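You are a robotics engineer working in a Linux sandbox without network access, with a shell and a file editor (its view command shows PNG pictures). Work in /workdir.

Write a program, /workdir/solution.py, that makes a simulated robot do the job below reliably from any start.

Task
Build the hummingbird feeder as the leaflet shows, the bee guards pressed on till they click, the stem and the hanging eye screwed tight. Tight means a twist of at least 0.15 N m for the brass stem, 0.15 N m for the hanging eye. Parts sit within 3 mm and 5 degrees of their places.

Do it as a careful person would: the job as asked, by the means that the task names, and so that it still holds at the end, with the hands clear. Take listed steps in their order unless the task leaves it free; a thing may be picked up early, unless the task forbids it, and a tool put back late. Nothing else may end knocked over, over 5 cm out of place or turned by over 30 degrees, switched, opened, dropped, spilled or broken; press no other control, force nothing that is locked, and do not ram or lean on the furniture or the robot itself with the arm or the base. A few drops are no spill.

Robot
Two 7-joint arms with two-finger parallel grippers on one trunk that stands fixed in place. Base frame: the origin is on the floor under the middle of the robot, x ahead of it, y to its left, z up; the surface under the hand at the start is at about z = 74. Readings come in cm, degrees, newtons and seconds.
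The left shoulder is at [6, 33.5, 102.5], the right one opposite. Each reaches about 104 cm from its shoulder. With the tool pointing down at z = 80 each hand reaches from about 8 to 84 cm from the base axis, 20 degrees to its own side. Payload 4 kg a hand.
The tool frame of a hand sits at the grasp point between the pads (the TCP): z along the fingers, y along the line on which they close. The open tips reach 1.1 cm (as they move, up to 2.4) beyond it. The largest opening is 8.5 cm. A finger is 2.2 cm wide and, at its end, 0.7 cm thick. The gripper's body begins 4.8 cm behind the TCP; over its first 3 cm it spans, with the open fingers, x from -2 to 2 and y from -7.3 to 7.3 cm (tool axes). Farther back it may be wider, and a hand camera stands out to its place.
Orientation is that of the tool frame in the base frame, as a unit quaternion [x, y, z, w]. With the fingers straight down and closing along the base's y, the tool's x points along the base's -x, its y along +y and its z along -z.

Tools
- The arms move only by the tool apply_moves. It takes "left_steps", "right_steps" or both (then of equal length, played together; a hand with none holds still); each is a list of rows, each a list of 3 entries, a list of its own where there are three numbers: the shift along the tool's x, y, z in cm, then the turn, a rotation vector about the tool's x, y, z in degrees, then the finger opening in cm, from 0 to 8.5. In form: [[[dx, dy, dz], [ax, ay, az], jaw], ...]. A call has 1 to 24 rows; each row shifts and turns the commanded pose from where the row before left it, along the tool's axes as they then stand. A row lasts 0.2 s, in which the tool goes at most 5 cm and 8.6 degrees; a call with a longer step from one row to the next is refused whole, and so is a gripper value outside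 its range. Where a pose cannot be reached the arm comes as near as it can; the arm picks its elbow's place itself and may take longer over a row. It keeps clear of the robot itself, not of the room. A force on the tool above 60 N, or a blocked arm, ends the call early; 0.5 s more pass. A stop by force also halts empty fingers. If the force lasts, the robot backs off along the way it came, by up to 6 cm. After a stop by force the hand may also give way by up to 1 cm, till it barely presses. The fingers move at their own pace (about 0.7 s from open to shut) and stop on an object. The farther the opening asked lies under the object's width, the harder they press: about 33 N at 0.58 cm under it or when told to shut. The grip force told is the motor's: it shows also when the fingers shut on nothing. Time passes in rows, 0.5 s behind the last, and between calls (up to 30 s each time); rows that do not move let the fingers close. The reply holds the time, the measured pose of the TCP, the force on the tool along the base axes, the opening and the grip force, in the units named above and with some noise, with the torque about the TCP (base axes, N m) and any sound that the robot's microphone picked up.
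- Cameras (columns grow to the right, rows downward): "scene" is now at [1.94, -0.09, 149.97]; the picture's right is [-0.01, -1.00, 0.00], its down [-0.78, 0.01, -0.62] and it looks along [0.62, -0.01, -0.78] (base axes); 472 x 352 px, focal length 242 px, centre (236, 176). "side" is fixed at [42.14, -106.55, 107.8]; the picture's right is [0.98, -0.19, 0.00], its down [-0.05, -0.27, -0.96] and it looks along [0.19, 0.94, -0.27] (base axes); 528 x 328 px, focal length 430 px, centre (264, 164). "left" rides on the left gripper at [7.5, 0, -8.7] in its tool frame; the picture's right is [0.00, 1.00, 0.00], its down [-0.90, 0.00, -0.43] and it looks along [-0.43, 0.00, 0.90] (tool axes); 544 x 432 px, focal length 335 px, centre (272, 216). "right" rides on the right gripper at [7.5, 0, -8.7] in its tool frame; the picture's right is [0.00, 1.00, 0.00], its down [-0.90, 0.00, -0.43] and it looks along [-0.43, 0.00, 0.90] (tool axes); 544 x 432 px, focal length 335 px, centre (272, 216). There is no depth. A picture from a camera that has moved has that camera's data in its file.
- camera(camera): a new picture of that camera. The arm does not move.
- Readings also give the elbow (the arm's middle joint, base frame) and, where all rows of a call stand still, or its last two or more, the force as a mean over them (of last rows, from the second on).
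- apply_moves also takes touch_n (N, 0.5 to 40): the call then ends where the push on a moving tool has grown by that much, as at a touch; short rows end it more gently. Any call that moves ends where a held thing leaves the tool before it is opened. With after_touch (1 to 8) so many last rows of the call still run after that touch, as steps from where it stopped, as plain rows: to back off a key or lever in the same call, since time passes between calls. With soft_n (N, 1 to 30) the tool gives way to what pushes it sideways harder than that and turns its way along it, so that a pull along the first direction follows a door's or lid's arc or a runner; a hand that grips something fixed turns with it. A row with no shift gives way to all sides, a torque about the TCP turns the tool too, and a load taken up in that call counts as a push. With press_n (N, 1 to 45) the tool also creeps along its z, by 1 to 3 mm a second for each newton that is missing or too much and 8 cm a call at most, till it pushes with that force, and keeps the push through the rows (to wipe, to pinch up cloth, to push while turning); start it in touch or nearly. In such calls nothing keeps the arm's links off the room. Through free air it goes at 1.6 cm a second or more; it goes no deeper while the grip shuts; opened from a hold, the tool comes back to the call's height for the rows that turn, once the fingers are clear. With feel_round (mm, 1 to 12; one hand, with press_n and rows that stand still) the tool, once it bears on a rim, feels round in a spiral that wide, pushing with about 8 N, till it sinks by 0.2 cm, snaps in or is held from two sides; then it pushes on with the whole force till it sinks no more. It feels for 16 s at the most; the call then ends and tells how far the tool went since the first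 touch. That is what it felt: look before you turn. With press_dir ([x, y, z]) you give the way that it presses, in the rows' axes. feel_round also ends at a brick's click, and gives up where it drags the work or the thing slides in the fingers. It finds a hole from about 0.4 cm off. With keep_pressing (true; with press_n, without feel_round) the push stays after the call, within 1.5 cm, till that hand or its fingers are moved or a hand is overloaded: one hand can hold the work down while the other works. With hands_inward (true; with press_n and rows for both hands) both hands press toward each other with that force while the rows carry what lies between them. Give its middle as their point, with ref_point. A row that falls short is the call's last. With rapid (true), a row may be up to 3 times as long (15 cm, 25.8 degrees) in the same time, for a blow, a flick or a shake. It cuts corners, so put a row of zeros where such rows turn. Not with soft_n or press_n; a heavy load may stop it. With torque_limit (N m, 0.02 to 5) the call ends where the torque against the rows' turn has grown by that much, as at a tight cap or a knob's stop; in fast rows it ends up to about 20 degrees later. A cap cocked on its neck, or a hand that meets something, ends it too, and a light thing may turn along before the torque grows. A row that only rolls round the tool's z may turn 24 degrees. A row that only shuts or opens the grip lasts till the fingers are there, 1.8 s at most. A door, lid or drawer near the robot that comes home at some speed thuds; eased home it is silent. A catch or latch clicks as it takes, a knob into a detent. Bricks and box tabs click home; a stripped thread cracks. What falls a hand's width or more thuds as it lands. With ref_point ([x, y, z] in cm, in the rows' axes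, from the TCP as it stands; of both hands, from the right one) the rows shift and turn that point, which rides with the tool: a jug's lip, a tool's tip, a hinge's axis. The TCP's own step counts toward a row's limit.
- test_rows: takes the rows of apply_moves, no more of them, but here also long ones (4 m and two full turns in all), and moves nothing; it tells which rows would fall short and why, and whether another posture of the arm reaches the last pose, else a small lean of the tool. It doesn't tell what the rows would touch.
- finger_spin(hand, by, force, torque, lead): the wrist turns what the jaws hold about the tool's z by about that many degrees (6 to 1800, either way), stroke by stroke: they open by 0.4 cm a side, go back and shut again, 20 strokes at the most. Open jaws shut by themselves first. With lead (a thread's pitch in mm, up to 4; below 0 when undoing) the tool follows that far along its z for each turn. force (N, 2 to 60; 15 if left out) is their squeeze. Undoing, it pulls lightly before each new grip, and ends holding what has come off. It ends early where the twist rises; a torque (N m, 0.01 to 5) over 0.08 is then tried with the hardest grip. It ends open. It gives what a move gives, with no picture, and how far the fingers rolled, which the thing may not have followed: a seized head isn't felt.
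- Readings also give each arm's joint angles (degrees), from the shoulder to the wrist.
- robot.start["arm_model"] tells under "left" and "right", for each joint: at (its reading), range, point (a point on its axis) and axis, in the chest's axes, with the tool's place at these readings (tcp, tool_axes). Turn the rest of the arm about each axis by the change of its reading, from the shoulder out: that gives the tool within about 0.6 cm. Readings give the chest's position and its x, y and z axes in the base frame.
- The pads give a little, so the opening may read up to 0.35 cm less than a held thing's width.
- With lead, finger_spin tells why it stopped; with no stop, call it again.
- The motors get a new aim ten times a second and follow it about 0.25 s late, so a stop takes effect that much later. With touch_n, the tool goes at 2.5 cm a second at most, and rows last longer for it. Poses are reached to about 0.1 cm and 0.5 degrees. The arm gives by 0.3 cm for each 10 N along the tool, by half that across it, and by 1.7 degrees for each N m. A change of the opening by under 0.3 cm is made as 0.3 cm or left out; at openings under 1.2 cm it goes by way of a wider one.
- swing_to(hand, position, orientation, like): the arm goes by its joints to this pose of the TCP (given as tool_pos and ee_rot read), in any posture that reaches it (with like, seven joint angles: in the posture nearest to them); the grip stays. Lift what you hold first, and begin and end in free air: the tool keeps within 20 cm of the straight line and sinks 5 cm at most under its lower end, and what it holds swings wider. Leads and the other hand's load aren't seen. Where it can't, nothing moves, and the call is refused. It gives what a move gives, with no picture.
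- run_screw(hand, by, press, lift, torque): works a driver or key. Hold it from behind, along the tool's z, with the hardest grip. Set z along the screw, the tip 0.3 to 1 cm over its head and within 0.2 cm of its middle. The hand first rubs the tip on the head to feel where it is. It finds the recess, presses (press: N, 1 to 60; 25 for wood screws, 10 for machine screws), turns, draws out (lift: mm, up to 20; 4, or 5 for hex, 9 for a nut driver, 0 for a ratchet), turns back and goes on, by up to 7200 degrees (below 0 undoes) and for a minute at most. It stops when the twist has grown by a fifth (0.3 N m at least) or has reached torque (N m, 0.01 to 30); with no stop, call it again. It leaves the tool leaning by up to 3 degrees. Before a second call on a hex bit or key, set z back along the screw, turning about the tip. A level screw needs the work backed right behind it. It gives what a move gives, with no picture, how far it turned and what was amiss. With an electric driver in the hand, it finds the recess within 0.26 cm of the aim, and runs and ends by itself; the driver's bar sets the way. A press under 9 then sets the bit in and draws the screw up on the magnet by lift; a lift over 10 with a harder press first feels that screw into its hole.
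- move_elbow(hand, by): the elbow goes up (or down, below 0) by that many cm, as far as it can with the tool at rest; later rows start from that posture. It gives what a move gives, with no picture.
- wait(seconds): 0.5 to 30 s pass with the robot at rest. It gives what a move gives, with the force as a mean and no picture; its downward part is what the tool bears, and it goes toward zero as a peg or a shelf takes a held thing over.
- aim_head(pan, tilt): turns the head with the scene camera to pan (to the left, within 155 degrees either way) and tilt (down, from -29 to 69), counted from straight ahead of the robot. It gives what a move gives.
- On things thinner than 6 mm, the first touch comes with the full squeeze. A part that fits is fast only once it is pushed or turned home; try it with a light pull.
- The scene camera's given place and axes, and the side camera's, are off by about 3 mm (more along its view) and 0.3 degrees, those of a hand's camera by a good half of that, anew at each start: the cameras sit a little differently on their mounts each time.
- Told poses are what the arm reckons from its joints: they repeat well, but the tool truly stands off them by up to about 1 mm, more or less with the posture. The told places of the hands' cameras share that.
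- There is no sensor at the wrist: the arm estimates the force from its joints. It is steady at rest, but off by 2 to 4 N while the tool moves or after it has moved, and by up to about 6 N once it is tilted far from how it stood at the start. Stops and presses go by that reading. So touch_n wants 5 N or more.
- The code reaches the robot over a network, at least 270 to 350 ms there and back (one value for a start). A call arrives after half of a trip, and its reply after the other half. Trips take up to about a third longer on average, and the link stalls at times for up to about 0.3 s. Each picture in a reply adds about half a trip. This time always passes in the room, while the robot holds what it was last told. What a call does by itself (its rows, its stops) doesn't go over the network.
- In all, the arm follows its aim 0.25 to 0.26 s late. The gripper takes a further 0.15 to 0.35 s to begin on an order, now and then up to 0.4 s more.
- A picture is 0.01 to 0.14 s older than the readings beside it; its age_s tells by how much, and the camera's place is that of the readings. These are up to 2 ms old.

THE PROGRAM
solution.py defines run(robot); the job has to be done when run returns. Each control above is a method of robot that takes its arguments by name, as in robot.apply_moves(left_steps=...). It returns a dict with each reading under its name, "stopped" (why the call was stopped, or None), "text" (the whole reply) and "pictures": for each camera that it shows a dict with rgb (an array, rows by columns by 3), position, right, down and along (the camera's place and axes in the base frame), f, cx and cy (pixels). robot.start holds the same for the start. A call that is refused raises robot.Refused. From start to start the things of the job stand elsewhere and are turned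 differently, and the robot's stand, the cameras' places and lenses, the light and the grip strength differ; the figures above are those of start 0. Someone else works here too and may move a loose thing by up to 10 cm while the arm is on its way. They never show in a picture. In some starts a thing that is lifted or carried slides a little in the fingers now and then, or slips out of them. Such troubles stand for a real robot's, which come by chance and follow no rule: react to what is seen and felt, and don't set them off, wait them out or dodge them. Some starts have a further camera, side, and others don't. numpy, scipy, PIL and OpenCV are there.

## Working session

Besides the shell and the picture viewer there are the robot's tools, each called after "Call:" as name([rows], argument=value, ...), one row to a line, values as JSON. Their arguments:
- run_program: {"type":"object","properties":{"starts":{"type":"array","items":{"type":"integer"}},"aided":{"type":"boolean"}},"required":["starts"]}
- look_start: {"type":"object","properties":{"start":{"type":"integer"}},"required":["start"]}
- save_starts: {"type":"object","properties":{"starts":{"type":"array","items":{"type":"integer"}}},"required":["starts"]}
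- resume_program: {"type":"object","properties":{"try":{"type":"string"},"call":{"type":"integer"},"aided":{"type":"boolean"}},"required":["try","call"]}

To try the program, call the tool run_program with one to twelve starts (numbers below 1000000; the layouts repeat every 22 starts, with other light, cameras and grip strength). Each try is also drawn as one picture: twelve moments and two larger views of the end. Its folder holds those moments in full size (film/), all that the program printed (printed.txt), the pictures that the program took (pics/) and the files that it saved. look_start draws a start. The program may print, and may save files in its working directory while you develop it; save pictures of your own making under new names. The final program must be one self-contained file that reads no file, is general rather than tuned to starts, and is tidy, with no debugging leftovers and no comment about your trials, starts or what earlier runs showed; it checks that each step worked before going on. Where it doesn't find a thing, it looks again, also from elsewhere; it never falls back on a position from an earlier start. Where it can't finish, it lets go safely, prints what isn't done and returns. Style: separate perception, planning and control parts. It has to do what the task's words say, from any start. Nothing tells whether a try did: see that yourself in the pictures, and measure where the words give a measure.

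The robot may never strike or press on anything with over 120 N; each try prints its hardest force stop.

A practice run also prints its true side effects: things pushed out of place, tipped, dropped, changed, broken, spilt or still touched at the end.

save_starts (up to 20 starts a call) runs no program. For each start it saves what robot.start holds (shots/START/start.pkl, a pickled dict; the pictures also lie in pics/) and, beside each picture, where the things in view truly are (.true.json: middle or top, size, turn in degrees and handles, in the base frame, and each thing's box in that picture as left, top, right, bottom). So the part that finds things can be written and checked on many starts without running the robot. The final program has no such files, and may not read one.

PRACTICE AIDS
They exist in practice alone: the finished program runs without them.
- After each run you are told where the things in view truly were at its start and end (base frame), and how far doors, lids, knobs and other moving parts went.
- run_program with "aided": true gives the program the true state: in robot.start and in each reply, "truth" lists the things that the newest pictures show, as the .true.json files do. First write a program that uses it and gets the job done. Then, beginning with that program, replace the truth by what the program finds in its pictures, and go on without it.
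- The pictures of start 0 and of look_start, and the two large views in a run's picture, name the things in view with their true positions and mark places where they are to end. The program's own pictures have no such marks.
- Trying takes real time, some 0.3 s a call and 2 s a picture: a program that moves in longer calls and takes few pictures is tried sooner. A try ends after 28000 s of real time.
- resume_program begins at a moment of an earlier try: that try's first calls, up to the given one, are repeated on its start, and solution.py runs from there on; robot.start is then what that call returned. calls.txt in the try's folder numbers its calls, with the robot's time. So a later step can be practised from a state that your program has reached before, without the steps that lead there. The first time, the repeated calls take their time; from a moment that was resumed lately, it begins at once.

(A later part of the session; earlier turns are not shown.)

```bash
cd /workdir; sed -n 1,400p src/d_control.py
```

```text
# ======================================================================================
# Control
# ======================================================================================

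NAME = {"dish": "nectar dish", "ring": "perch ring", "cover": "cover", "stem": "brass stem",
        "flower": "flower", "guard": "bee guard", "moat": "ant moat", "eye": "hanging eye"}
OPEN, SHUT = 8.5, 0.0
SNAP_FORCES, HOLD_FORCE, GIVE = (26, 36), 20, 0.06
DROOP = 2.5
TIGHT = {"stem": 0.2, "eye": 0.3}


class Trouble(Exception):
    """A step went wrong; it may be tried again."""


class Obstructed(Trouble):
    """A step went wrong that may succeed with the feeder standing elsewhere."""


class Link:
    """The robot, its latest readings, and whether it has heard a click."""

    def __init__(self, robot):
        self.robot = robot
        self.readings = dict(robot.start)
        self.clicked = False

    def call(self, name, **arguments):
        try:
            reply = getattr(self.robot, name)(**arguments)
        except self.robot.Refused as refusal:
            raise Trouble(f"the robot refused: {refusal}") from refusal
        self.readings.update(reply)
        self.clicked |= bool(re.search("heard:.*(snap|click)", reply["text"]))
        return reply


@dataclass
class Load:
    """A part in a hand: its pose in the tool frame, and how it is to rest when it is put down."""
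    kind: str
    pose: np.ndarray
    attitude: np.ndarray
    width: float
    release: float
    view: View = None


class Arm:
    """One arm with its gripper and its camera."""

    def __init__(self, link, hand):
        self.link, self.hand = link, hand
        chest = shift(link.readings["chest position"])
        chest[:3, :3] = np.transpose(link.readings["chest axes"])
        self.chain = Chain(link.readings["arm_model"][hand], chest)
        self.home = shift([48, 46 * SIDE[hand], TABLE + 24]) @ tool_pose(90 * SIDE[hand])
        self.mount = inverse(self.pose) @ camera_pose(link.readings["pictures"][hand])
        self.aim, self.jaw = self.pose, OPEN
        self.load = None
        self.table = None
        self.mount_error = np.zeros(3)

    def reading(self, name):
        return np.array(self.link.readings[f"{self.hand}_{name}"], float)

    @property
    def pose(self):
        pose = shift(self.reading("tool_pos"))
        pose[:3, :3] = Rotation.from_quat(self.reading("ee_rot")).as_matrix()
        return pose

    @property
    def joints(self):
        return self.reading("joint angles")

    @property
    def width(self):
        return float(self.reading("width"))

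    @property
    def held(self):
        return Part(self.load.kind, self.pose @ self.load.pose)

    @property
    def boxes(self):
        """The room that the gripper and its load take up; the ring, held by its edge, may droop."""
        boxes = gripper_boxes(max(self.width, self.jaw))
        if self.load:
            points = carry(self.load.pose, CLOUD[self.load.kind])
            boxes.append(np.c_[points.min(axis=0), points.max(axis=0) + DROOP * Z * (self.load.kind == "ring")])
        return boxes

    def picture(self):
        """A new picture; its camera's place also tells where the tool has come to rest."""
        picture = self.link.call("camera", camera=self.hand)["pictures"][self.hand]
        pose = camera_pose(picture) @ inverse(self.mount)
        self.link.readings[f"{self.hand}_tool_pos"] = place_of(pose)
        self.link.readings[f"{self.hand}_ee_rot"] = Rotation.from_matrix(pose[:3, :3]).as_quat()
        return picture

    def view_of(self, picture):
        return View(picture, self.pose, self.width, self.table, self.mount_error)

    def look(self):
        return self.view_of(self.picture())

    def play(self, poses, jaws=None, **options):
        """Leads the tool through poses, one row each; gives the last reply."""
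        steps = [inverse(before) @ after for before, after in zip([self.aim, *poses], poses)]
        rows = [[place_of(step).tolist(), rotation_vector(step).tolist(), jaw]
                for step, jaw in zip(steps, jaws or [self.jaw] * len(steps))]
        for first in range(0, len(rows), 24):
            reply = self.link.call("apply_moves", **{f"{self.hand}_steps": rows[first:first + 24]}, **options)
            self.aim = self.pose if reply["stopped"] else poses[min(first + 24, len(rows)) - 1]
            if self.load and self.width < 0.55 * self.load.width:
                kind, self.load = self.load.kind, None
                raise Trouble(f"the {NAME[kind]} slipped out of the fingers")
            if reply["stopped"]:
                break
        return reply

    def move(self, *corners):
        """Goes through free air by straight legs, making up for half of the error that the arm stood at."""
        self.aim = blend(self.aim[None], self.pose[None], [0.5])[0, 0]
        legs = zip([self.aim, *corners], corners)
        reply = self.play([pose for leg in legs for pose in path(*leg, 3 if self.load else 4.5, 8, eased=True)])
        if reply["stopped"] or np.linalg.norm(place_of(self.pose) - place_of(corners[-1])) > 2.5:
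            raise Trouble(f"the {self.hand} arm didn't get through: {reply['stopped']}")

    def settle(self, pose):
        """Goes to a nearby pose and takes out what is left of the error."""
        for _ in range(3):
            error = inverse(self.pose) @ pose
            if np.linalg.norm(place_of(error)) > 0.13 or np.linalg.norm(rotation_vector(error)) > 0.7:
                self.move(pose)

    def feel(self, goal, force, stride=0.25):
        """Goes toward a goal, but stops at a touch of this force."""
        length = np.linalg.norm(place_of(goal) - place_of(self.aim))
        return self.play(path(self.aim, goal, max(stride, length / 23), 4), touch_n=force)

    def feel_round(self):
        """Slides round in a small spiral under a downward push, till the load sinks onto what it rests on."""
        self.play([self.aim] * 2, press_n=10, feel_round=4, press_dir=(-self.aim[2, :3]).tolist())
        self.aim = self.pose

    def rise(self, height):
        self.move(shift(height * Z) @ self.aim)

    def grip(self, jaw):
        self.jaw = jaw
        self.play([self.aim] * 2)

    def let_go(self):
        release, self.load = self.load.release, None
        self.grip(release)

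    def twist_released(self, jaw):
        """Opens the fingers; gives the clockwise twist in N m that they bore till then."""
        self.link.call("wait", seconds=0.5)
        before = self.reading("moment")[2]
        self.grip(jaw)
        self.link.call("wait", seconds=0.5)
        return before - self.reading("moment")[2]

    def unwind(self):
        """At home, brings the joints back to their usual posture."""
        if abs(self.joints - PARK_JOINTS).max() > 25:
            self.link.call("swing_to", hand=self.hand, position=place_of(self.home).tolist(),
                           orientation=Rotation.from_matrix(self.home[:3, :3]).as_quat().tolist(),
                           like=PARK_JOINTS.tolist())
            self.aim = self.home


class Job:
    """Carries out the leaflet's steps, checks each, and tries again where one fails."""

    def __init__(self, robot):
        self.link = Link(robot)
        self.arms = {hand: Arm(self.link, hand) for hand in SIDE}
        self.arm = self.arms["left"]
        self.scene = Scene()
        self.site = BEST_SITE
        self.unfinished = None
        self.last_grasp = np.eye(4)
        self.failures, self.pushed = 0, False

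    @property
    def feeder(self):
        return self.scene.feeder

    def other(self, arm):
        return next(other for other in self.arms.values() if other is not arm)

    # ---- getting about

    def travel(self, arm, goal, jaw=None):
        arm.jaw = arm.jaw if jaw is None else jaw
        obstacles = np.vstack([self.scene.obstacles(), gripper_points(self.other(arm))])
        for need in (1.5, 0.8, 0.3):
            corners = plan_travel(arm, goal, obstacles, need)
            if corners is not None:
                return arm.move(*corners)
            if arm.width > arm.jaw + 0.5 and not arm.load:
                arm.grip(arm.jaw)
        raise Trouble(f"no free way for the {arm.hand} arm")

    def park(self, arm):
        if gap(place_of(arm.pose), place_of(arm.home)) > 3 or arm.pose[2, 3] < arm.home[2, 3] - 3:
            try:
                self.travel(arm, arm.home)
            except Trouble:
                with suppress(Trouble):
                    arm.move(at_height(arm.pose, max(arm.pose[2, 3], arm.home[2, 3] + 4)))
        arm.unwind()

    def use(self, hand):
        """Gives the arm that is to work next, with the other one out of its way."""
        self.arm = self.arms[hand]
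        self.park(self.other(self.arm))
        return self.arm

    # ---- looking

    def sweep(self, close):
        """Leads each camera over its half of the table; gives the arm at every stop that it gets to."""
        for hand, side in SIDE.items():
            arm = self.use(hand)
            self.park(arm)
            for pose in survey_poses(side, close):
                try:
                    self.travel(arm, pose, OPEN)
                except Trouble:
                    continue
                yield arm

    def first_look(self):
        """Learns the cameras' places and colours, the table top and where the parts lie."""
        shots = [(arm, arm.picture(), arm.pose, arm.width) for arm in self.sweep(close=False)]
        for arm in self.arms.values():
            own = [shot[1:] for shot in shots if shot[0] is arm]
            arm.table = np.median([table_colour(picture) for picture, _, _ in own], axis=0)
            arm.mount_error = np.median([mount_error(View(*shot, arm.table), shot[2])[0] for shot in own], axis=0)
            for shot in own:
                view = View(*shot, arm.table, arm.mount_error)
                self.scene.note(view)
                self.scene.chart(view)
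        self.scene.finish_chart()

    def look_over(self, place, height=22, yaw=None, slant=0):
        """A view of a place from above."""
        hand = self.arm.hand if SIDE[self.arm.hand] * place[1] > -12 else self.other(self.arm).hand
        arm = self.use(hand)
        pose = plan_look(arm, place, height, yaw, slant)
        if pose is None:
            raise Trouble("no way to look there")
        self.travel(arm, pose, OPEN)
        return arm.look()

    def search(self, kind):
        """Looks over the table till as many parts of a kind are known as are still needed."""
        for close in (True, False):
            stops = self.sweep(close)
            while self.scene.missing(kind) and (arm := next(stops, None)):
                self.scene.note(arm.look())

    def find_feeder(self):
        """Finds the feeder again; gives the view of it."""
        for height, yaw in ((26, None), (32, 90), (32, -90)):
            view = self.look_over(self.feeder.place, height, yaw)
            if self.feeder.follow(view):
                self.scene.note(view)
                return view
        raise Trouble("the feeder isn't to be seen")

    def look_round(self):
        """Slanting views of the feeder from four sides, shifted so that they agree on its place."""
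        views, places = [], []
        for yaw in (90, 180, -90, 0):
            views.append(self.look_over(self.feeder.place, 19, yaw, 15))
            self.feeder.follow(views[-1])
            places.append(self.feeder.place.copy())
        middle = np.median(places, axis=0)
        self.feeder.pose = shift(middle - self.feeder.place) @ self.feeder.pose
        for view, place in zip(views, places):
            view.eye += (middle - place) * (gap(middle, place) < 0.6)
        return views

    # ---- handling loose parts

    def plan_take(self, parts):
        """One of these parts and a grasp for it, if need be from the arms' home postures."""
        for _ in range(2):
            for part in sorted(parts, key=lambda part: gap(part.middle, place_of(self.arm.pose))):
                grasp = plan_grasp(self.arms.values(), part, self.scene)
                if grasp:
                    self.last_grasp = grasp.pose
                    return part, grasp
            self.park(self.arm)
        self.rescue(parts[0])
        raise Trouble(f"no way to take the {NAME[parts[0].kind]}")

    def sight(self, arm, part):
        """The part as seen from close by, in place of what was known of it."""
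        if part in self.scene.loose:
            self.scene.loose.remove(part)
        for rise in (0, 7, 9):
            if rise:
                arm.jaw = OPEN
                arm.rise(rise)
            seen = [found for found in self.scene.note(arm.look())
                    if found.kind == part.kind and gap(found.middle, part.middle) < 12]
            if seen:
                return min(seen, key=lambda found: gap(found.middle, part.middle))
        raise Trouble(f"the {NAME[part.kind]} isn't where it was")

    def take(self, parts):
        """Grips one of these parts; gives the arm, and what the grasp is good for."""
        for _ in range(4):
            expected, grasp = self.plan_take(parts)
            arm = self.use(grasp.hand)
            self.travel(arm, lookout(expected, grasp.pose), grasp.handle.opening)
            parts = [self.sight(arm, expected)]
            grasp = plan_grasp([arm], parts[0], self.scene)
            if grasp and gap(parts[0].middle, expected.middle) < 2.5:
                self.pinch(arm, parts[0], grasp)
                return arm, grasp.purpose
        raise Trouble(f"the {NAME[parts[0].kind]} can't be got at")

    def pinch(self, arm, part, grasp):
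        handle, rescuing, self.last_grasp = grasp.handle, grasp.purpose == "rescue", grasp.pose
        depth = part.points[:, 2].max() - TABLE - lowest(grasp.pose, finger_boxes(handle.opening))
        above = shift(max(2.5, depth + 1) * Z) @ grasp.pose
        self.travel(arm, above, handle.opening)
        arm.settle(above)
        if arm.feel(grasp.pose, 9, 0.5)["stopped"] and arm.pose[2, 3] > grasp.pose[2, 3] + 0.4:
            raise Trouble(f"the fingers met something over the {NAME[part.kind]}")
        arm.grip(SHUT)
        self.scene.remove(part)
        if abs(arm.width - handle.width) > 0.2 + (0.22 if rescuing else 0.12) * handle.width:
            arm.grip(handle.opening)
            raise Trouble(f"the fingers missed the {NAME[part.kind]}")
        pose = centred(part, grasp, arm.pose)
        view = arm.look()
        measured = None if rescuing else measure_held(view, Part(part.kind, pose))
        release = handle.opening + 1.8 * (grasp.purpose == "raise" and part.kind == "eye")
        arm.load = Load(part.kind, inverse(arm.pose) @ (pose if measured is None else measured),
                        next_attitude(part, grasp), arm.width, release)
        arm.load.view = view.behind(arm.held)

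    def put_down(self, arm, place=None):
        """Rests the held part on the table, at the given place or a free one within easy reach."""
        pose = plan_put_down(arm, self.scene, self.site if self.feeder is None else self.feeder.place, place)
        if pose is None:
            raise Trouble(f"no place to put the {NAME[arm.load.kind]}")
        self.travel(arm, shift(1.5 * Z) @ pose)
        arm.feel(shift(-0.25 * Z) @ pose, 7, 0.15)
        part = arm.held
        self.scene.loose.append(part)
        arm.let_go()
        arm.rise(max(3, part.points[:, 2].max() - lowest(arm.pose, arm.boxes) - TABLE + 1.5))
        return part

    def rescue(self, part):
        """Frees a part that is hemmed in: the feeder is pushed away from it, or it is picked out and put down."""
        beside = self.feeder and self.feeder.count("ring") and self.feeder.room_to(part) < 3 and part.bottom < TABLE + 1.5
        grasp = plan_grasp(self.arms.values(), part, self.scene, hemmed_in=True)
        if beside and (not grasp or part.bottom < TABLE + 0.7 and not self.pushed):
            self.push_feeder(part)
            self.scene.note(self.look_over(part.middle))
        elif grasp:
            arm = self.use(grasp.hand)
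            self.pinch(arm, part, grasp)
            self.put_down(arm)
        else:
            raise Obstructed(f"the {NAME[part.kind]} can't be got at")

    def push_feeder(self, away_from=None):
        """Slides the feeder to a better site, with the open fingers against its perch."""
        self.pushed = True
        plan = plan_push(self.arms.values(), self.scene, away_from)
        if plan is None:
            raise Trouble("no way to push the feeder")
        hand, start, push = plan
        arm = self.use(hand)
        self.travel(arm, shift(4 * Z) @ start, OPEN)
        if arm.feel(start, 8)["stopped"]:
            raise Trouble("the fingers met something beside the perch")
        arm.feel(shift(push + 1.3 * unit(push)) @ start, 15)
        self.feeder.pose = shift(place_of(arm.pose) - place_of(start) - 1.3 * unit(push)) @ self.feeder.pose
        self.feeder.pose = at_height(self.feeder.pose, TABLE)
        back = shift(-unit(push)) @ arm.aim
        arm.move(back, shift(6 * Z) @ back)
        self.find_feeder()

    def retrieve(self, kind):
```

```bash
cd /workdir; sed -n 400,720p src/d_control.py; cat src/e_dev.py src/f_drop.py
```

```text
    def retrieve(self, kind):
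        """Looks for a lost part on and beside the feeder: on its seat it is entered, from elsewhere it is rescued."""
        views = self.look_round()
        for port in self.feeder.free_ports(kind):
            self.feeder.add(kind, port=port)
            if sum(self.feeder.shows(view, kind, port) for view in views) >= 3:
                self.unfinished = kind, port
                return
            self.feeder.drop(kind, port)
        stray = find_stray(self.scene, views, kind)
        if stray:
            self.rescue(stray)

    def fetch(self, kind):
        """Gets a part into a hand so that it can be fitted, after standing it up or bringing it nearer."""
        self.search(kind)
        parts = self.scene.likeliest(kind)
        if not parts:
            raise Obstructed(f"no {NAME[kind]} is to be seen")
        for _ in range(6):
            arm, purpose = self.take(parts)
            if purpose == "fit" and (kind == "dish" or plan_seating(arm, self.scene)):
                return arm
            parts = [self.put_down(arm)]
        raise Obstructed(f"no fit grip on the {NAME[kind]}")

    # ---- fitting

    def place_dish(self):
        """Clears a site between the arms and stands the dish on it."""
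        self.search("dish")
        for dish in self.scene.known("dish")[:1]:
            self.site, in_the_way = plan_site(self.scene, dish)
            for part in in_the_way:
                self.put_down(self.take([part])[0])
            if gap(self.site, dish.middle) > 1:
                self.put_down(self.fetch("dish"), self.site)
        self.scene.note(self.look_over(self.site))
        for dish in self.scene.known("dish"):
            if gap(self.site, dish.middle) < 2:
                self.scene.remove(dish)
                self.scene.feeder = Feeder(dish.middle)
                return
        raise Trouble("the dish isn't on its site")

    def line_up(self, arm):
        """Brings the held part near its seat and sights both; gives the seated tool pose and the port."""
        load = arm.load
        for _ in range(3):
            plan = plan_seating(arm, self.scene)
            if plan is None:
                break
            seated, port = plan
            self.travel(arm, plan_hover(arm, self.scene, seated, self.feeder.marks(port)))
            view = arm.look()
            if has_slid(view, arm.held) or abs(arm.width - load.width) > 0.28:
                raise Trouble(f"the {NAME[load.kind]} has slid in the fingers")
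            view = view.behind(arm.held)
            if not self.feeder.follow(view):
                raise Trouble("the feeder isn't where it was")
            target = self.feeder.place if port is None else self.feeder.port_place(view, port)
            miss = (target - place_of(seated @ load.pose)) * [1, 1, 0]
            if np.linalg.norm(miss) < 1:
                return shift(miss) @ seated, port
        raise Obstructed(f"the {NAME[load.kind]} can't be brought over its place")

    def insert(self, arm, seated):
        """Lowers the held part till it rests; where it catches on the way in, it is felt into place."""
        kind = arm.load.kind
        rest = shift(SHORT_OF_SEAT.get(kind, 0) * Z) @ seated
        entry = shift((ENTRY[kind] - SEAT[kind] + 0.6) * Z) @ seated
        arm.move(at_height(entry, max(arm.pose[2, 3], entry[2, 3])), entry)
        for _ in range(2):
            arm.settle(entry)
            arm.feel(shift(-(0.5 if kind in THREAD_TRAVEL else 0.25) * Z) @ rest, 11, 0.15)
            if arm.pose[2, 3] > rest[2, 3] + 0.3:
                arm.feel_round()
            if arm.pose[2, 3] < rest[2, 3] + 0.3:
                return
            arm.move(at_height(arm.aim, entry[2, 3]))
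        raise Trouble(f"the {NAME[kind]} doesn't go on")

    def put_on(self, kind):
        arm = self.fetch(kind)
        seated, port = self.line_up(arm)
        self.insert(arm, seated)
        self.feeder.add(kind, arm.held.pose, port)
        self.unfinished = kind, port
        if kind in THREAD_TRAVEL:
            arm.load = None
            self.stroke(arm, arm.aim, TURNING_GRIP[kind][1])
        else:
            arm.let_go()
            arm.rise(7)
            self.confirm(kind, port)

    def confirm(self, kind, port):
        """Checks in a picture, and if need be in more, that a part is on its seat."""
        for yaw in (0, 90, -90) if kind in BIG else (None, 90, -90):
            view = self.arm.look() if yaw is None else self.look_over(self.feeder.place, 22, yaw or None)
            if self.feeder.shows(view, kind, port):
                return
        self.feeder.drop(kind, port)
        self.unfinished = None
        raise Trouble(f"the {NAME[kind]} isn't seen on its place")

    def press_home(self, port):
        """Presses a guard down with the shut fingertips, harder each time, till it has clicked."""
        arm = self.arm
        pose = plan_press(arm, self.scene, port)
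        if pose is None:
            raise Obstructed("no way to press the bee guard")
        self.travel(arm, shift(1.2 * Z) @ pose, SHUT)
        arm.settle(shift(1.2 * Z) @ pose)
        for force in SNAP_FORCES:
            arm.feel(shift(-(force * GIVE + 0.6) * Z) @ pose, force, 0.11)
            if self.link.clicked:
                break
        home = self.link.clicked or abs(arm.pose[2, 3] - pose[2, 3]) < 0.1
        self.link.clicked = False
        arm.rise(4)
        if not home:
            raise Trouble("the bee guard didn't click")

    def install(self, kind):
        """Puts a part on and makes it fast; after trouble it goes on from where the part is found."""
        if self.unfinished:
            self.confirm(*self.unfinished)
        elif self.scene.missing(kind) or self.failures > 1:
            self.retrieve(kind)
        if not self.unfinished:
            self.put_on(kind)
        if kind == "guard":
            self.press_home(self.unfinished[1])
        elif kind in THREAD_TRAVEL:
            self.screw_down(kind)
            {"stem": self.tighten_stem, "eye": self.tighten_eye}[kind]()
        self.unfinished = None

    # ---- screwing

    def stroke(self, arm, start, opening):
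        """Grips at a pose, gives half a turn under a light push, lets go and turns back."""
        arm.jaw = opening
        turns = [turn(Z, angle, place_of(start)) @ start for angle in np.linspace(0, -180, 22)]
        closing = [start] * 2 if arm.width > opening - 0.5 else []
        poses = closing + [shift(-0.4 * Z * bool(closing)) @ pose for pose in turns] + [turns[-1]] + turns[::-1]
        jaws = ([opening, SHUT] if closing else []) + [SHUT] * (len(turns) + 1) + [opening] * len(turns)
        if arm.play(poses, jaws)["stopped"]:
            raise Trouble("a turn was stopped")

    def turning_pose(self, kind):
        """The pose on the feeder's axis in which the working hand, turned as it is, grips the part on top."""
        return upright(self.feeder.place, TABLE + TURNING_GRIP[kind][0]) @ tool_pose(split(self.arm.aim[None])[1][0])

    def reach_over(self, kind):
        """Brings the open fingers round the stem's collar or the eye's ring, unless they are there."""
        arm = self.arm
        if np.linalg.norm(place_of(arm.pose) - place_of(self.turning_pose(kind))) > 2.5:
            view = self.find_feeder()
            if kind == "eye":
                self.feeder.find_eye(view)
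            arm = self.arm
            pose = plan_turning_grip(arm, self.feeder, kind)
            if pose is None:
                raise Obstructed(f"no way to turn the {NAME[kind]}")
            self.travel(arm, shift(5 * Z) @ pose, TURNING_GRIP[kind][1])
            if arm.feel(pose, 9)["stopped"]:
                raise Trouble(f"the fingers met the {NAME[kind]}")
        return arm

    def sight_feeder(self, arm):
        view = arm.look()
        if not self.feeder.follow(view):
            raise Trouble("the feeder isn't to be seen")
        return view

    def screw_down(self, kind):
        """Turns a part down its thread till the whole feeder has twice turned along with it."""
        arm = self.reach_over(kind)
        dragged = 0
        for _ in range(14):
            spin = azimuth(self.feeder.pose[:3, 0])
            self.sight_feeder(arm)
            dragged += abs(wrap(azimuth(self.feeder.pose[:3, 0]) - spin, 72)) > 10
            if dragged == 2:
                return
            self.stroke(arm, self.turning_pose(kind), TURNING_GRIP[kind][1])

    def hold_down(self, arm):
        """Has the other hand press the cover down with its shut fingertips, while this one looks on."""
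        holder = self.other(arm)
        if not self.feeder.find_ports(self.sight_feeder(arm)):
            raise Trouble("the cover's ports aren't to be seen")
        pose = plan_hold(holder, arm, self.scene)
        if pose is None:
            raise Obstructed("no way to hold the feeder")
        self.travel(holder, pose @ shift(-12 * Z), SHUT)
        holder.settle(shift(2.5 * Z) @ pose)
        holder.feel(shift(-0.6 * Z) @ pose, 6)
        if abs(holder.pose[2, 3] - pose[2, 3]) > 0.5:
            raise Trouble("the holding fingers didn't meet the cover")
        holder.feel(shift(-HOLD_FORCE * GIVE * Z) @ holder.aim, 1.5 * HOLD_FORCE)
        self.feeder.follow(arm.look())

    def wrench(self, arm, kind, swing, opening):
        """Grips, swings about the feeder's axis and lets go; tells whether the twist was enough."""
        arm.grip(SHUT)
        arm.play(self.arc(arm, swing, 2.7), torque_limit=0.6)
        twist = arm.twist_released(opening)
        print(f"The {NAME[kind]} took a twist of {twist:.2f} N m.")
        return twist >= TIGHT[kind]

    def arc(self, arm, swing, step):
        count = int(np.ceil(abs(swing) / step))
        return [turn(Z, -swing * (row + 1) / count, self.feeder.place) @ arm.aim for row in range(count)]

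    def back_off(self, arm, height):
        arm.rise(height)
        holder = self.other(arm)
        holder.rise(3)
        holder.move(holder.aim @ shift(-10 * Z))

    def tighten_stem(self):
        """Tightens the stem by its nut; the fingers slip over its corners, so swings of different length are tried."""
        arm = self.arm
        arm.move(at_height(arm.aim, TABLE + 21))
        self.hold_down(arm)
        swings = (42, 51, 60, 33, 46, 55)
        start = plan_nut_grip(arm, self.other(arm), self.scene, max(swings))
        if start is None:
            raise Obstructed("no way to grip the stem's nut")
        self.travel(arm, shift(12 * Z) @ start, NUT_OPENING)
        arm.settle(shift(3 * Z) @ start)
        arm.feel(start, 10)
        verdicts = []
        for swing in swings:
            verdicts.append(self.wrench(arm, "stem", swing, NUT_OPENING))
            if len(verdicts) > 1 and any(verdicts):
                return self.back_off(arm, 12)
            arm.play(self.arc(arm, wrap(azimuth(arm.aim[:3, 1]) - azimuth(start[:3, 1])), 7))
        raise Trouble("the brass stem isn't tight")

    def tighten_eye(self):
        arm = self.reach_over("eye")
        self.hold_down(arm)
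        for swing in (28, 17, 17, 17, 17, 17):
            arm.settle(self.turning_pose("eye"))
            if self.wrench(arm, "eye", swing, TURNING_GRIP["eye"][1]):
                return self.back_off(arm, 5)
        raise Trouble("the hanging eye isn't tight")

    # ---- the whole

    def free_hand(self, arm):
        """Puts down what a hand holds, or else opens it a little and draws it up."""
        if arm.load:
            self.put_down(arm)
        elif arm.pose[2, 3] < TABLE + 22:
            arm.grip(max(arm.jaw, min(arm.width + 1.5, OPEN)))
            with suppress(Trouble):
                arm.rise(8)

    def withdraw(self):
        """Takes both hands home, empty; a part for which no place is found is lowered where it is."""
        for arm in (self.arm, self.other(self.arm)):
            with suppress(Trouble):
                self.free_hand(arm)
            with suppress(Trouble):
                if arm.load:
                    arm.feel(shift((TABLE - arm.held.bottom) * Z) @ arm.aim, 7)
                    arm.let_go()
                    arm.rise(10)
                self.park(arm)

    def recover(self, trouble):
        """Empties the hands, draws them clear, looks again at what may have changed, and moves the feeder if need be."""
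        self.scene.failed_grasps.append(self.last_grasp)
        for arm in (self.arm, self.other(self.arm)):
            self.free_hand(arm)
        self.scene.note(self.look_over(place_of(self.arm.pose)))
        if self.feeder:
            self.find_feeder()
            if isinstance(trouble, Obstructed) and self.feeder.count("ring"):
                self.push_feeder()

    def attempt(self, step, *arguments):
        last, self.pushed, self.scene.failed_grasps = None, False, []
        for self.failures in range(10):
            try:
                if last:
                    self.recover(last)
                return step(*arguments)
            except Trouble as trouble:
                print(f"Trouble: {trouble}.")
                last = trouble
        raise last

    def steps(self):
        yield "the nectar dish set in place", self.place_dish, ()
        for kind in ("ring", "cover", "stem", *5 * ["flower"], *5 * ["guard"], "moat", "eye"):
            way = "screwed tight" if kind in THREAD_TRAVEL else "pressed on" if kind == "guard" else "put on"
            yield f"{NAME[kind]} {way}", self.install, (kind,)

    def build(self):
        left = list(self.steps())
        try:
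            self.first_look()
            while left:
                self.attempt(left[0][1], *left[0][2])
                left.pop(0)
            print("The feeder is built.")
        except Trouble:
            print("Not done: " + ", ".join(step[0] for step in left) + ".")
        self.withdraw()


def run(robot):
    Job(robot).build()


# ---- development only
import pickle, sys, time, traceback
np.set_printoptions(suppress=True, precision=2, linewidth=200)
_LOG = open("log.txt", "w"); _SHOTS = []; _N = [0]; _JOB = []
_KIND = {'nectar dish':'dish','perch ring':'ring','feeder cover':'cover','flower':'flower','bee guard':'guard','ant moat':'moat','brass stem':'stem','hanging eye':'eye'}
_print = print
def log(*a): _print(*a, file=_LOG, flush=True)
def print(*a): _print(_N[0], *a); log('>>>', *a)
def _stack():
    f = sys._getframe(2); names = []
    while f:
        n = f.f_code.co_name
        if n not in ('call', 'play', 'wrapped', 'attempt', 'build', 'run', '<module>', 'picture', '<listcomp>', '_call') and 'self' in f.f_locals and isinstance(f.f_locals['self'], (Job, Arm)): names.append(n)
        f = f.f_back
    return '.'.join(names[::-1])
_call0 = Link.call
def _call(self, name, **k):
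    _N[0] += 1
    try: r = _call0(self, name, **k)
    except Trouble as t: log(_N[0], _stack(), name, 'REFUSED', t); _N[0] -= 1; raise
    R = self.readings
    if name == 'camera':
        h = k['camera']; arm = _JOB[0].arms.get(h)
        pic = dict(r['pictures'][h]); pic['rgb'] = cv2.imencode('.png', pic['rgb'])[1]
        _SHOTS.append(dict(n=_N[0], tag=_stack(), cam=h, pic=pic, truth=r.get('truth'), tool=arm.pose, width=arm.width, table=arm.table, mount=arm.mount_error,
                           load=arm.load and (arm.load.kind, arm.load.pose), feeder=_JOB[0].feeder and (_JOB[0].feeder.pose.copy(), dict(_JOB[0].feeder.fitted), list(_JOB[0].feeder.ports))))
        log(_N[0], _stack(), 'shot', len(_SHOTS) - 1)
    else:
        h = k.get('hand') or ('left' if 'left_steps' in k else 'right' if 'right_steps' in k else _JOB[0].arm.hand)
        arm = _JOB[0].arms[h]; lean, yaw = split(arm.pose[None])
        extra = ' | '.join(l[:70] for l in r['text'].split('\n') if l and not l.startswith(('left_', 'right_', 'chest', 'head pan', 'time')) and 'joints allow' not in l)
        log(_N[0], _stack(), f"{R['time']:.0f}s", h[0], len(k.get(h + '_steps', ())), place_of(arm.pose), f'y{yaw[0]:.0f} l{np.degrees(np.linalg.norm(lean)):.1f}', 'w', arm.width, 'F', np.round(arm.reading('wrist_force')).astype(int), 'M', arm.reading('moment')[2], 'q', np.round(arm.joints).astype(int), extra)
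    return r
Link.call = _call
def _truth(kind, p):
    T = [t for t in (_JOB[0].link.readings.get('truth') or []) if _KIND.get(t['name']) == kind]
    if not T: return ''
    t = min(T, key=lambda t: gap(t['centre'], p)); return f"true {t['centre']} yaw {t['yaw']} tilt {t['tilt']} err {(np.asarray(p) - t['centre'])[:2]}"
def _trace(owner, name, show):
    f = globals()[name] if owner is None else getattr(owner, name)
    def wrapped(*a, **k):
        t = time.process_time(); r = f(*a, **k); text = show(r, *a)
        if text is not None: log('     ', name, f'({time.process_time() - t:.1f})', text)
        return r
    if owner is None: globals()[name] = wrapped
    else: setattr(owner, name, wrapped)
def _p(part): return f'{part.kind} {part.middle} t{tilt_of(part.pose):.0f} q{part.quality:.2f} {_truth(part.kind, part.middle)}'
def _t(pose):
    if pose is None: return 'None'
    lean, yaw = split(pose[None]); return f'{place_of(pose)} y{yaw[0]:.0f} l{np.degrees(np.linalg.norm(lean)):.0f}'
_trace(Job, 'sight', lambda r, *a: _p(r))
_trace(Job, 'first_look', lambda r, j: f'{[a.mount_error for a in j.arms.values()]} foreign {len(j.scene.foreign)}\n' + '\n'.join('         ' + _p(p) for p in j.scene.loose))
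_trace(None, "plan_grasp", lambda r, arms, part, s: f'{part.kind} ' + (f'{r.hand} {r.purpose} {r.cost:.1f} {_t(r.pose)}' if r else 'None'))
_trace(None, 'plan_site', lambda r, *a: f'{r[0]} {[p.kind for p in r[1]]}')
_trace(None, 'plan_seating', lambda r, *a: f'{_t(r[0])} port {r[1]}' if r else 'None')
for _n in ('plan_put_down', 'plan_hold', 'plan_nut_grip'): _trace(None, _n, lambda r, *a: _t(r))
_trace(None, 'measure_held', lambda r, v, part: 'None' if r is None else f'shift {place_of(r) - place_of(part.pose)} ' + _p(Part(part.kind, r)))
_trace(Feeder, 'follow', lambda r, f, v: f"{r} {f.place[:2]} spin {azimuth(f.pose[:3, 0]):.1f} {_truth('dish', f.place)}")
_trace(Feeder, 'centre_on_brass', lambda r, f, *a: None if r else 'no')
_trace(Feeder, 'find_ports', lambda r, f, v: f"{r} spin {azimuth(f.pose[:3, 0]):.1f} {_truth('cover', f.place)}")
_trace(Feeder, 'port_place', lambda r, f, v, port: f"{r} off {r - f.seat('cover', port)[:3, 3] - PORT_TOP * Z}")
_trace(Feeder, 'shows', lambda r, f, v, kind, port: f"{kind} {r} {_truth(kind, place_of(f.seat(kind, port)))}")
def run(robot):
    job = Job(robot); _JOB.append(job); t = time.time()
    try: job.build()
    except Exception: log(traceback.format_exc()); _print(traceback.format_exc()[-700:])
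    finally:
        pickle.dump(_SHOTS, open('shots.pkl', 'wb')); _print(f"{_N[0]} calls, {job.link.readings['time']:.0f} s robot, {time.time() - t:.0f} s real")
_trace(None, 'find_stray', lambda r, *a: 'None' if r is None else _p(r) + f' bottom {r.bottom:.2f}')
_trace(None, 'plan_push', lambda r, *a: 'None' if r is None else f'{r[0]} {_t(r[1])} {r[2]}')
# practice only: let go of parts on purpose, or aim beside the seat, to exercise the recoveries
_DROP, _AIM_OFF = 0.33, 0.25
_RNG = []; _ARMED = []; _DONE = {}
def _rng():
    if not _RNG: _RNG.append(np.random.RandomState(int(abs(_JOB[0].link.robot.start['left_tool_pos'][0] * 1000 + _JOB[0].link.robot.start['pictures']['left']['rgb'].sum())) % 2**31))
    return _RNG[0]
_line_up0, _play0 = Job.line_up, Arm.play
def _line_up(self, arm):
    key = (arm.load.kind, self.feeder.count(arm.load.kind))
    if key not in _DONE and _rng().rand() < _DROP: _ARMED.append(1)
    _DONE[key] = 1
    try: seated, port = _line_up0(self, arm)
    finally: _ARMED.clear()
    if arm.load.kind in ON_PORT and _rng().rand() < 0.4: seated = shift(_AIM_OFF * heading(_rng().rand() * 360)) @ seated; log('      aim off')
    return seated, port
def _play(self, poses, jaws=None, **options):
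    if _ARMED and self.load and not options:
        near = [i for i, p in enumerate(poses) if gap(place_of(p @ self.load.pose), _JOB[0].feeder.place) < 11 + RADIUS[self.load.kind]]
        if near:
            i = _rng().choice(near); _ARMED.clear(); load, self.load = self.load, None
            poses = list(poses[:i + 1]) + [poses[i]] * 2; j = max(0, i - 2)
            _play0(self, poses, [SHUT] * j + [load.release + 1] * (len(poses) - j)); self.grip(SHUT)
            log('      DROPPED', load.kind, 'from', place_of(poses[i] @ load.pose), 'feeder', _JOB[0].feeder.place)
            raise Trouble(f'TEST drop of the {load.kind}')
    return _play0(self, poses, jaws, **options)
Job.line_up, Arm.play = _line_up, _play
```

```bash
cd /workdir; ls runs | tail -25; cat tmp/t_ls.py; cat tmp/lg.sh; cat tmp/sv.py; cat tmp/zoom.py; cat tmp/rp.py; cat tmp/ed.py
```

```text
027_start18
027_start19
027_start20
028_start21
028_start30
028_start31
028_start32
028_start33
028_start34
028_start35
028_start36
028_start37
028_start38
028_start39
028_start40
029_start41
029_start42
029_start43
029_start44
029_start45
029_start46
029_start47
029_start48
029_start49
029_start50
import sys; sys.path[:0]=['/workdir/tmp']
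from sv import *
for run in sys.argv[1:]:
    S=pickle.load(open(f'/workdir/runs/{run}/shots.pkl','rb')); seen={}
    for i,s in enumerate(S):
        for t in s['truth'] or []:
            if t['name'] in('flower','ant moat','feeder cover','perch ring','bee guard') and t['tilt']>8 and t['centre'][2]>70:
                key=(t['name'],round(t['centre'][0]/2),round(t['centre'][1]/2),round(t['tilt']/10))
                seen.setdefault(key,(t,[]))[1].append(i)
    for k,(t,idx) in seen.items():
        if len(idx)>1: print(run[4:],t['name'],t['centre'],t['yaw'],t['tilt'],idx[0],idx[-1],len(idx))
#!/bin/bash
# usage: lg.sh run from to : log lines of calls from..to
awk -v a=$2 -v b=$3 '/^[0-9]+ /{n=$1} n>=a&&n<=b' /workdir/runs/$1/log.txt | sed 's/stopped in row/stop row/; s/ (\(right\|left\) hand): the force on the tool changed by as mu//; s/   */ /g; s/\[ /[/g; s/fit.fetch.take/f.f.t/; s/ tilt 0//' | cut -c1-${4:-200}
"""usage: sv.py run_dir idx [idx...] -> tmp/m.png"""
import sys,pickle,glob; sys.path[:0]=['/workdir','/workdir/tmp']
from feeder import *
np.set_printoptions(suppress=True,precision=2,linewidth=200)
def load(run):
    d=glob.glob(f'/workdir/runs/{run}')[0]
    S=pickle.load(open(d+'/shots.pkl','rb'))
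    st=pickle.load(open('/workdir/shots/0/start.pkl','rb')); M={}
    for h in ('left','right'):
        T=shift(st[h+'_tool_pos']); T[:3,:3]=Rotation.from_quat(st[h+'_ee_rot']).as_matrix(); M[h]=inverse(T)@camera_pose(st['pictures'][h])
    for s in S: s['tool0']=s['tool']; s['tool']=camera_pose(s['pic'])@inverse(M[s['cam']])
    return S
def view(s,shots=None):
    pic=dict(s['pic']); pic['rgb']=cv2.imdecode(pic['rgb'],1)
    t,m=s['table'],s['mount']
    if t is None:
        o=[x for x in shots or [] if x['cam']==s['cam'] and x['table'] is not None]
        t,m=(o[0]['table'],o[0]['mount']) if o else (table_colour(pic),m)
    v=View(pic,s['tool'],s['width'],t,m); v.raw=pic['rgb']; return v
def feeder_of(s):
    f=Feeder((0,0)); f.pose,f.fitted,f.ports=s['feeder'][0].copy(),dict(s['feeder'][1]),list(s['feeder'][2]); return f
def held_of(s): return Part(s['load'][0],s['tool']@s['load'][1])
def outline(im,v,part,col):
    m=v.draw(part.shape,part.pose).astype(np.uint8); im[(m>0)&~(cv2.erode(m,np.ones((3,3)))>0)]=col
def render(s,shots,over=True):
    v=view(s,shots); im=v.raw.copy()
    if over and s['load']: outline(im,v,held_of(s),(0,255,255))
    cv2.putText(im,f"{s['n']} {s['tag'][-40:]}",(3,12),0,0.42,(255,255,0),1)
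    return im
def sheet(ims,cols=3,name='/workdir/tmp/m.png',scale=1):
    ims=list(ims); ims+=[ims[0]*0]*(-len(ims)%cols if len(ims)>cols else 0)
    im=np.vstack([np.hstack(ims[i:i+cols]) for i in range(0,len(ims),cols)])
    cv2.imwrite(name,cv2.resize(im,None,fx=scale,fy=scale,interpolation=cv2.INTER_AREA if scale<1 else cv2.INTER_CUBIC)[...,::-1])
if __name__=='__main__':
    S=load(sys.argv[1]); idx=list(map(int,sys.argv[2:])); sheet([render(S[i],S) for i in idx],3 if len(idx)!=4 else 2,scale=1 if len(idx)<=4 else 0.8)
"""usage: zoom.py kind run:idx ... -> crops about the true place of that kind (nearest to picture centre / tilted)"""
import sys; sys.path[:0]=['/workdir/tmp']
from sv import *
KIND={'nectar dish':'dish','perch ring':'ring','feeder cover':'cover','flower':'flower','bee guard':'guard','ant moat':'moat','brass stem':'stem','hanging eye':'eye'}
kind=sys.argv[1]; ims=[]; C={}
for a in sys.argv[2:]:
    run,i=a.split(':'); S=C.setdefault(run,None) or load(run); C[run]=S; s=S[int(i)]; v=view(s,S)
    T=[t for t in s['truth'] if KIND.get(t['name'])==kind]
    if not T: print(a,'none'); continue
    t=max(T,key=lambda t:(t['tilt']>10)*100-gap(t['centre'],place_of(s['tool'])))
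    c=v.project(np.array(t['centre'])); r=int(max(1.6*RADIUS[kind],2.5)*v.scale(np.array(t['centre'])))
    im=cv2.resize(cv2.getRectSubPix(v.raw,(2*r,2*r),tuple(map(float,c))),(300,300),interpolation=cv2.INTER_CUBIC)
    cv2.putText(im,f"{a[-9:]} t{t['tilt']} y{t['yaw']:.0f} z{t['centre'][2]}",(3,12),0,0.42,(0,0,255),1); ims.append(im)
sheet(ims,4)
"""replay helpers: scene and arm at a given call of a run"""
import sys,re; sys.path[:0]=['/workdir/tmp']
from sv import *
import feeder as F
def joints_at(run,hand,n):
    q=None
    for l in open(glob.glob(f'/workdir/runs/{run}')[0]+'/log.txt'):
        m=re.match(r'(\d+) \S* \d+s (\w) \d+ \[(.*?)\].* w (\S+) .* q \[(.*?)\]',l)
        if m and int(m[1])<=n and m[2]==hand[0]: q=np.array(m[5].split(),float); w=float(m[4]); p=np.array(m[3].split(),float)
    return q,w,p
def job_at(run,n,S=None,verbose=False):
    S=S or load(run); st=pickle.load(open('/workdir/shots/0/start.pkl','rb'))
    class R: start=st
    job=Job(R); sc=job.scene
    for s in S:
        if s['n']>n: break
        if s['feeder']: sc.feeder=feeder_of(s)
        t=s['tag']
        if t.startswith('first_look') or t.endswith('sight.look') or 'look_over' in t and 'confirm' not in t or 'search' in t:
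            v=view(s,S); seen=sc.note(v)
            if verbose: print(s['n'],t,[(p.kind,p.middle[:2].round(1).tolist(),round(tilt_of(p.pose)),round(p.quality,2)) for p in seen])
            if t.startswith('first_look'): sc.chart(v); last=s['n']
            elif not sc.room.any(): sc.finish_chart()
        if t.endswith('pinch.look'):
            c=min(sc.loose,key=lambda p:gap(p.middle,place_of(s['tool']))-10*(p.kind=='ring')*(gap(p.middle,place_of(s['tool']))<11)); sc.loose.remove(c)
    for h,a in job.arms.items():
        q,w,p=joints_at(run,h,n); T=a.chain.forward(q[None])[0][0]; T[:3,3]=p
        job.link.readings.update({h+'_joint angles':q,h+'_width':w,h+'_tool_pos':p,h+'_ee_rot':Rotation.from_matrix(T[:3,:3]).as_quat()}); a.aim=a.pose; a.jaw=w
    return job
def edit(p,pairs):
    p='/workdir/src/'+p; s=open(p).read()
    for a,b in pairs:
        assert s.count(a)==1,(a,s.count(a)); s=s.replace(a,b)
    open(p,'w').write(s)
```

```bash
cd /workdir; grep -n "shot 8[3-9]\|shot 9[0-7]\|>>>" runs/029_start44/log.txt | cut -c1-150 | head -50
```

```text
216:>>> The brass stem took a twist of 0.16 N m.
223:>>> The brass stem took a twist of 0.31 N m.
244:>>> Trouble: TEST drop of the flower.
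388:>>> Trouble: TEST drop of the flower.
515:>>> Trouble: TEST drop of the flower.
595:310 install.put_on.confirm.look shot 83
601:312 install.put_on.fetch.take.sight.look shot 84
607:316 install.put_on.fetch.take.pinch.look shot 85
615:>>> Trouble: TEST drop of the flower.
619:323 recover.look_over.look shot 86
621:325 recover.find_feeder.look_over.look shot 87
625:328 install.retrieve.look_round.look_over.look shot 88
628:330 install.retrieve.look_round.look_over.look shot 89
632:333 install.retrieve.look_round.look_over.look shot 90
635:335 install.retrieve.look_round.look_over.look shot 91
654:339 install.retrieve.rescue.pinch.look shot 92
662:345 install.put_on.fetch.take.sight.look shot 93
668:349 install.put_on.fetch.take.pinch.look shot 94
673:351 install.put_on._line_up.line_up.look shot 95
685:358 install.put_on.confirm.look shot 96
692:360 install.put_on.fetch.take.sight.look shot 97
700:>>> Trouble: the fingers missed the bee guard.
736:>>> Trouble: the bee guard doesn't go on.
969:>>> Trouble: TEST drop of the guard.
1027:>>> Trouble: TEST drop of the moat.
1043:>>> Trouble: the ant moat isn't where it was.
1095:>>> Trouble: the ant moat isn't where it was.
1147:>>> Trouble: the ant moat isn't where it was.
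1184:>>> Trouble: the ant moat isn't where it was.
1220:>>> Trouble: the ant moat isn't where it was.
1256:>>> Trouble: the ant moat isn't where it was.
1453:>>> The hanging eye took a twist of 0.29 N m.
1459:>>> The hanging eye took a twist of 0.46 N m.
1463:>>> The feeder is built.
```

```bash
cd /workdir; bash tmp/lg.sh 029_start44 335 358 190; python3 tmp/zoom.py flower 029_start44:{88,89,90,91,92,93,94,95,96}
```

```text
335 install.retrieve.look_round.look_over.look shot 91
 follow (0.0) True [60.81 1.57] spin -91.5 true [60.9, 1.6, 77.2] yaw -70.0 err [-0.09 -0.03]
 follow (0.0) True [60.95 1.52] spin -91.5 true [60.9, 1.6, 77.2] yaw -70.0 err [0.05 -0.08]
 find_ports (0.1) True spin -91.5 true [60.9, 1.5, 78.3] yaw 71.0 err [0.05 0.02]
 shows (0.1) flower False true [65.8, -0.2, 78.4] yaw -120.0 err [-1.75 5.76]
 follow (0.0) True [60.95 1.52] spin -91.5 true [60.9, 1.6, 77.2] yaw -70.0 err [0.05 -0.08]
 find_ports (0.1) True spin -91.5 true [60.9, 1.5, 78.3] yaw 71.0 err [0.05 0.02]
 shows (0.1) flower False true [65.8, -0.2, 78.4] yaw -120.0 err [-1.75 5.76]
 follow (0.0) True [60.95 1.52] spin -91.5 true [60.9, 1.6, 77.2] yaw -70.0 err [0.05 -0.08]
 find_ports (0.1) True spin -92.0 true [60.9, 1.5, 78.3] yaw 71.0 err [0.05 0.02]
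 shows (0.1) flower False true [65.8, -0.2, 78.4] yaw -120.0 err [-1.71 5.74]
 follow (0.0) True [60.96 1.52] spin -92.0 true [60.9, 1.6, 77.2] yaw -70.0 err [0.06 -0.08]
 find_ports (0.1) True spin -91.5 true [60.9, 1.5, 78.3] yaw 71.0 err [0.06 0.02]
 shows (0.1) flower False true [65.8, -0.2, 78.4] yaw -120.0 err [-1.73 5.77]
 find_stray (0.8) flower [56.34 -2.98 79.09] t150 q0.85 true [56.3, -2.9, 79.0] yaw -91.0 tilt 154 err [0.04 -0.08] bottom 77.75
 plan_grasp (0.3) flower right rescue 3.0 [56.57 -3.93 80.8 ] y-60 l30
336 install.retrieve.rescue.pinch.travel.move._play 833s r 19 [56.49 -3.91 84. ] y-60 l29.6 w 4.81 F [-1 -1 0] M 0.02 q [-7 57 -44 79 7 50 96] 
337 install.retrieve.rescue.pinch.feel._play 835s r 7 [56.54 -3.88 80.81] y-60 l29.6 w 4.81 F [-2 -1 -2] M -0.06 q [-7 60 -43 80 8 47 97] 
338 install.retrieve.rescue.pinch.grip._play 837s r 2 [56.55 -3.89 80.86] y-60 l29.6 w 2.92 F [-2 -1 -2] M -0.06 q [-7 60 -43 80 8 47 97] 
339 install.retrieve.rescue.pinch.look shot 92
 plan_put_down (0.2) [54.97 -18.87 76.67] y-40 l0
340 install.retrieve.rescue.put_down.travel.move._play 842s r 15 [54.9 -18.89 78.1 ] y-40 l0.2 w 2.92 F [0 0 0] M 0.01 q [-1 49 -29 92 30 47 100] 
341 install.retrieve.rescue.put_down.feel._play 845s r 12 [54.97 -18.87 76.84] y-40 l0.1 w 2.92 F [0 -1 0] M 0.1 q [-1 50 -28 92 31 45 99] stop row 12
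342 install.retrieve.rescue.put_down.let_go.grip._play 846s r 2 [54.97 -18.87 76.84] y-40 l0.1 w 4.85 F [-1 -1 0] M 0.09 q [-1 50 -28 92 31 45 99] 
343 install.retrieve.rescue.put_down.rise.move._play 847s r 1 [54.91 -18.85 79.83] y-40 l0.2 w 4.85 F [-1 -1 -1] M 0.02 q [-2 47 -30 92 29 49 100] 
 plan_grasp (0.1) flower right bring 12.5 [55.01 -18.99 76.57] y-45 l0
344 install.put_on.fetch.take.travel.move._play 849s r 3 [55. -19. 84.09] y-45 l0.0 w 4.85 F [-1 0 0] M 0.08 q [-2 44 -31 89 26 54 98] 
345 install.put_on.fetch.take.sight.look shot 93
 sight (0.1) flower [54.99 -18.81 74.6 ] t0 q0.84 
 plan_grasp (0.1) flower right fit 0.3 [54.99 -18.81 76.62] y-45 l0
346 install.put_on.fetch.take.pinch.travel.move._play 852s r 7 [54.95 -18.8 79.06] y-45 l0.1 w 4.85 F [-1 0 -1] M 0.16 q [-1 48 -29 91 28 48 96] 
347 install.put_on.fetch.take.pinch.feel._play 854s r 5 [54.95 -18.81 76.56] y-45 l0.1 w 4.85 F [-1 1 0] M -0.02 q [0 50 -27 92 30 45 95] 
348 install.put_on.fetch.take.pinch.grip._play 856s r 2 [54.97 -18.83 76.6 ] y-45 l0.1 w 2.96 F [-1 1 0] M -0.02 q [0 50 -27 92 30 45 95] 
349 install.put_on.fetch.take.pinch.look shot 94
 measure_held (0.0) shift [0.01 -0. -0. ] flower [54.97 -18.83 74.6 ] t0 q1.00 true [55.0, -18.8, 74.6] yaw -72.0 tilt 180 err [-0.03 -0.03]
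 plan_seating (0.1) [64.12 5.59 80.42] y-91 l0 port 2
 plan_seating (0.1) [64.12 5.59 80.42] y-91 l0 port 2
350 install.put_on._line_up.line_up.travel.move._play 862s r 23 [58.04 5.63 83.89] y-90 l0.2 w 2.96 F [1 0 0] M 0.04 q [30 58 -18 52 16 72 45] 
351 install.put_on._line_up.line_up.look shot 95
 measure_held (0.0) shift [0.02 -0.06 0. ] flower [58.09 5.61 81.94] t0 q1.00 true [58.0, 5.6, 81.9] yaw -117.0 tilt 180 err [0.09 0.01]
 centre_on_brass (0.0) no
 follow (0.0) True [60.92 1.66] spin -91.5 true [60.9, 1.6, 77.2] yaw -70.0 err [0.02 0.06]
 find_ports (0.1) True spin -88.0 true [60.9, 1.5, 78.3] yaw 71.0 err [0.02 0.16]
 port_place (0.1) [63.6 5.91 79.8 ] off [-0.17 0.02 0. ]
352 install.put_on.insert.move._play 865s r 6 [63.5 5.87 82.94] y-91 l0.2 w 2.96 F [-2 0 -2] M 0.09 q [30 67 -17 33 16 81 50] 
353 install.put_on.insert.settle.move._play 866s r 1 [63.59 5.84 82.99] y-91 l0.2 w 2.96 F [-2 1 -2] M 0.17 q [30 68 -17 33 16 81 50] 
354 install.put_on.insert.feel._play 869s r 20 [63.74 5.95 82.42] y-91 l0.2 w 2.96 F [-1 0 0] M 0.07 q [30 68 -17 32 16 81 50] stop row 12
355 install.put_on.insert.feel_round._play 878s r 2 [63.99 5.51 80.42] y-91 l0.3 w 2.96 F [-1 0 -1] M 0.01 q [29 69 -17 34 16 78 51] the right tool went since the first touch: [0.34, -0.41, 
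356 install.put_on.let_go.grip._play 880s r 2 [63.99 5.51 80.42] y-91 l0.3 w 4.88 F [-1 1 -1] M 0.01 q [29 69 -17 34 16 78 51] 
357 install.put_on.rise.move._play 882s r 5 [63.99 5.51 87.46] y-91 l0.3 w 4.88 F [-1 0 -2] M 0.13 q [30 66 -17 27 15 87 52] 
358 install.put_on.confirm.look shot 96
 centre_on_brass (0.0) no
 follow (0.0) True [60.78 1.53] spin -89.0 true [60.8, 1.5, 77.2] yaw -71.0 err [-0.02 0.03]
 find_ports (0.1) True spin -92.5 true [60.8, 1.4, 78.3] yaw 70.0 err [-0.02 0.13]
 shows (0.2) flower True true [63.9, 5.5, 78.4] yaw -118.0 tilt 180 err [0.05 0.03]
 plan_grasp (0.2) guard right fit 1.6 [65.24 -42.88 76.84] y-135 l0
029_start44:93 none
```

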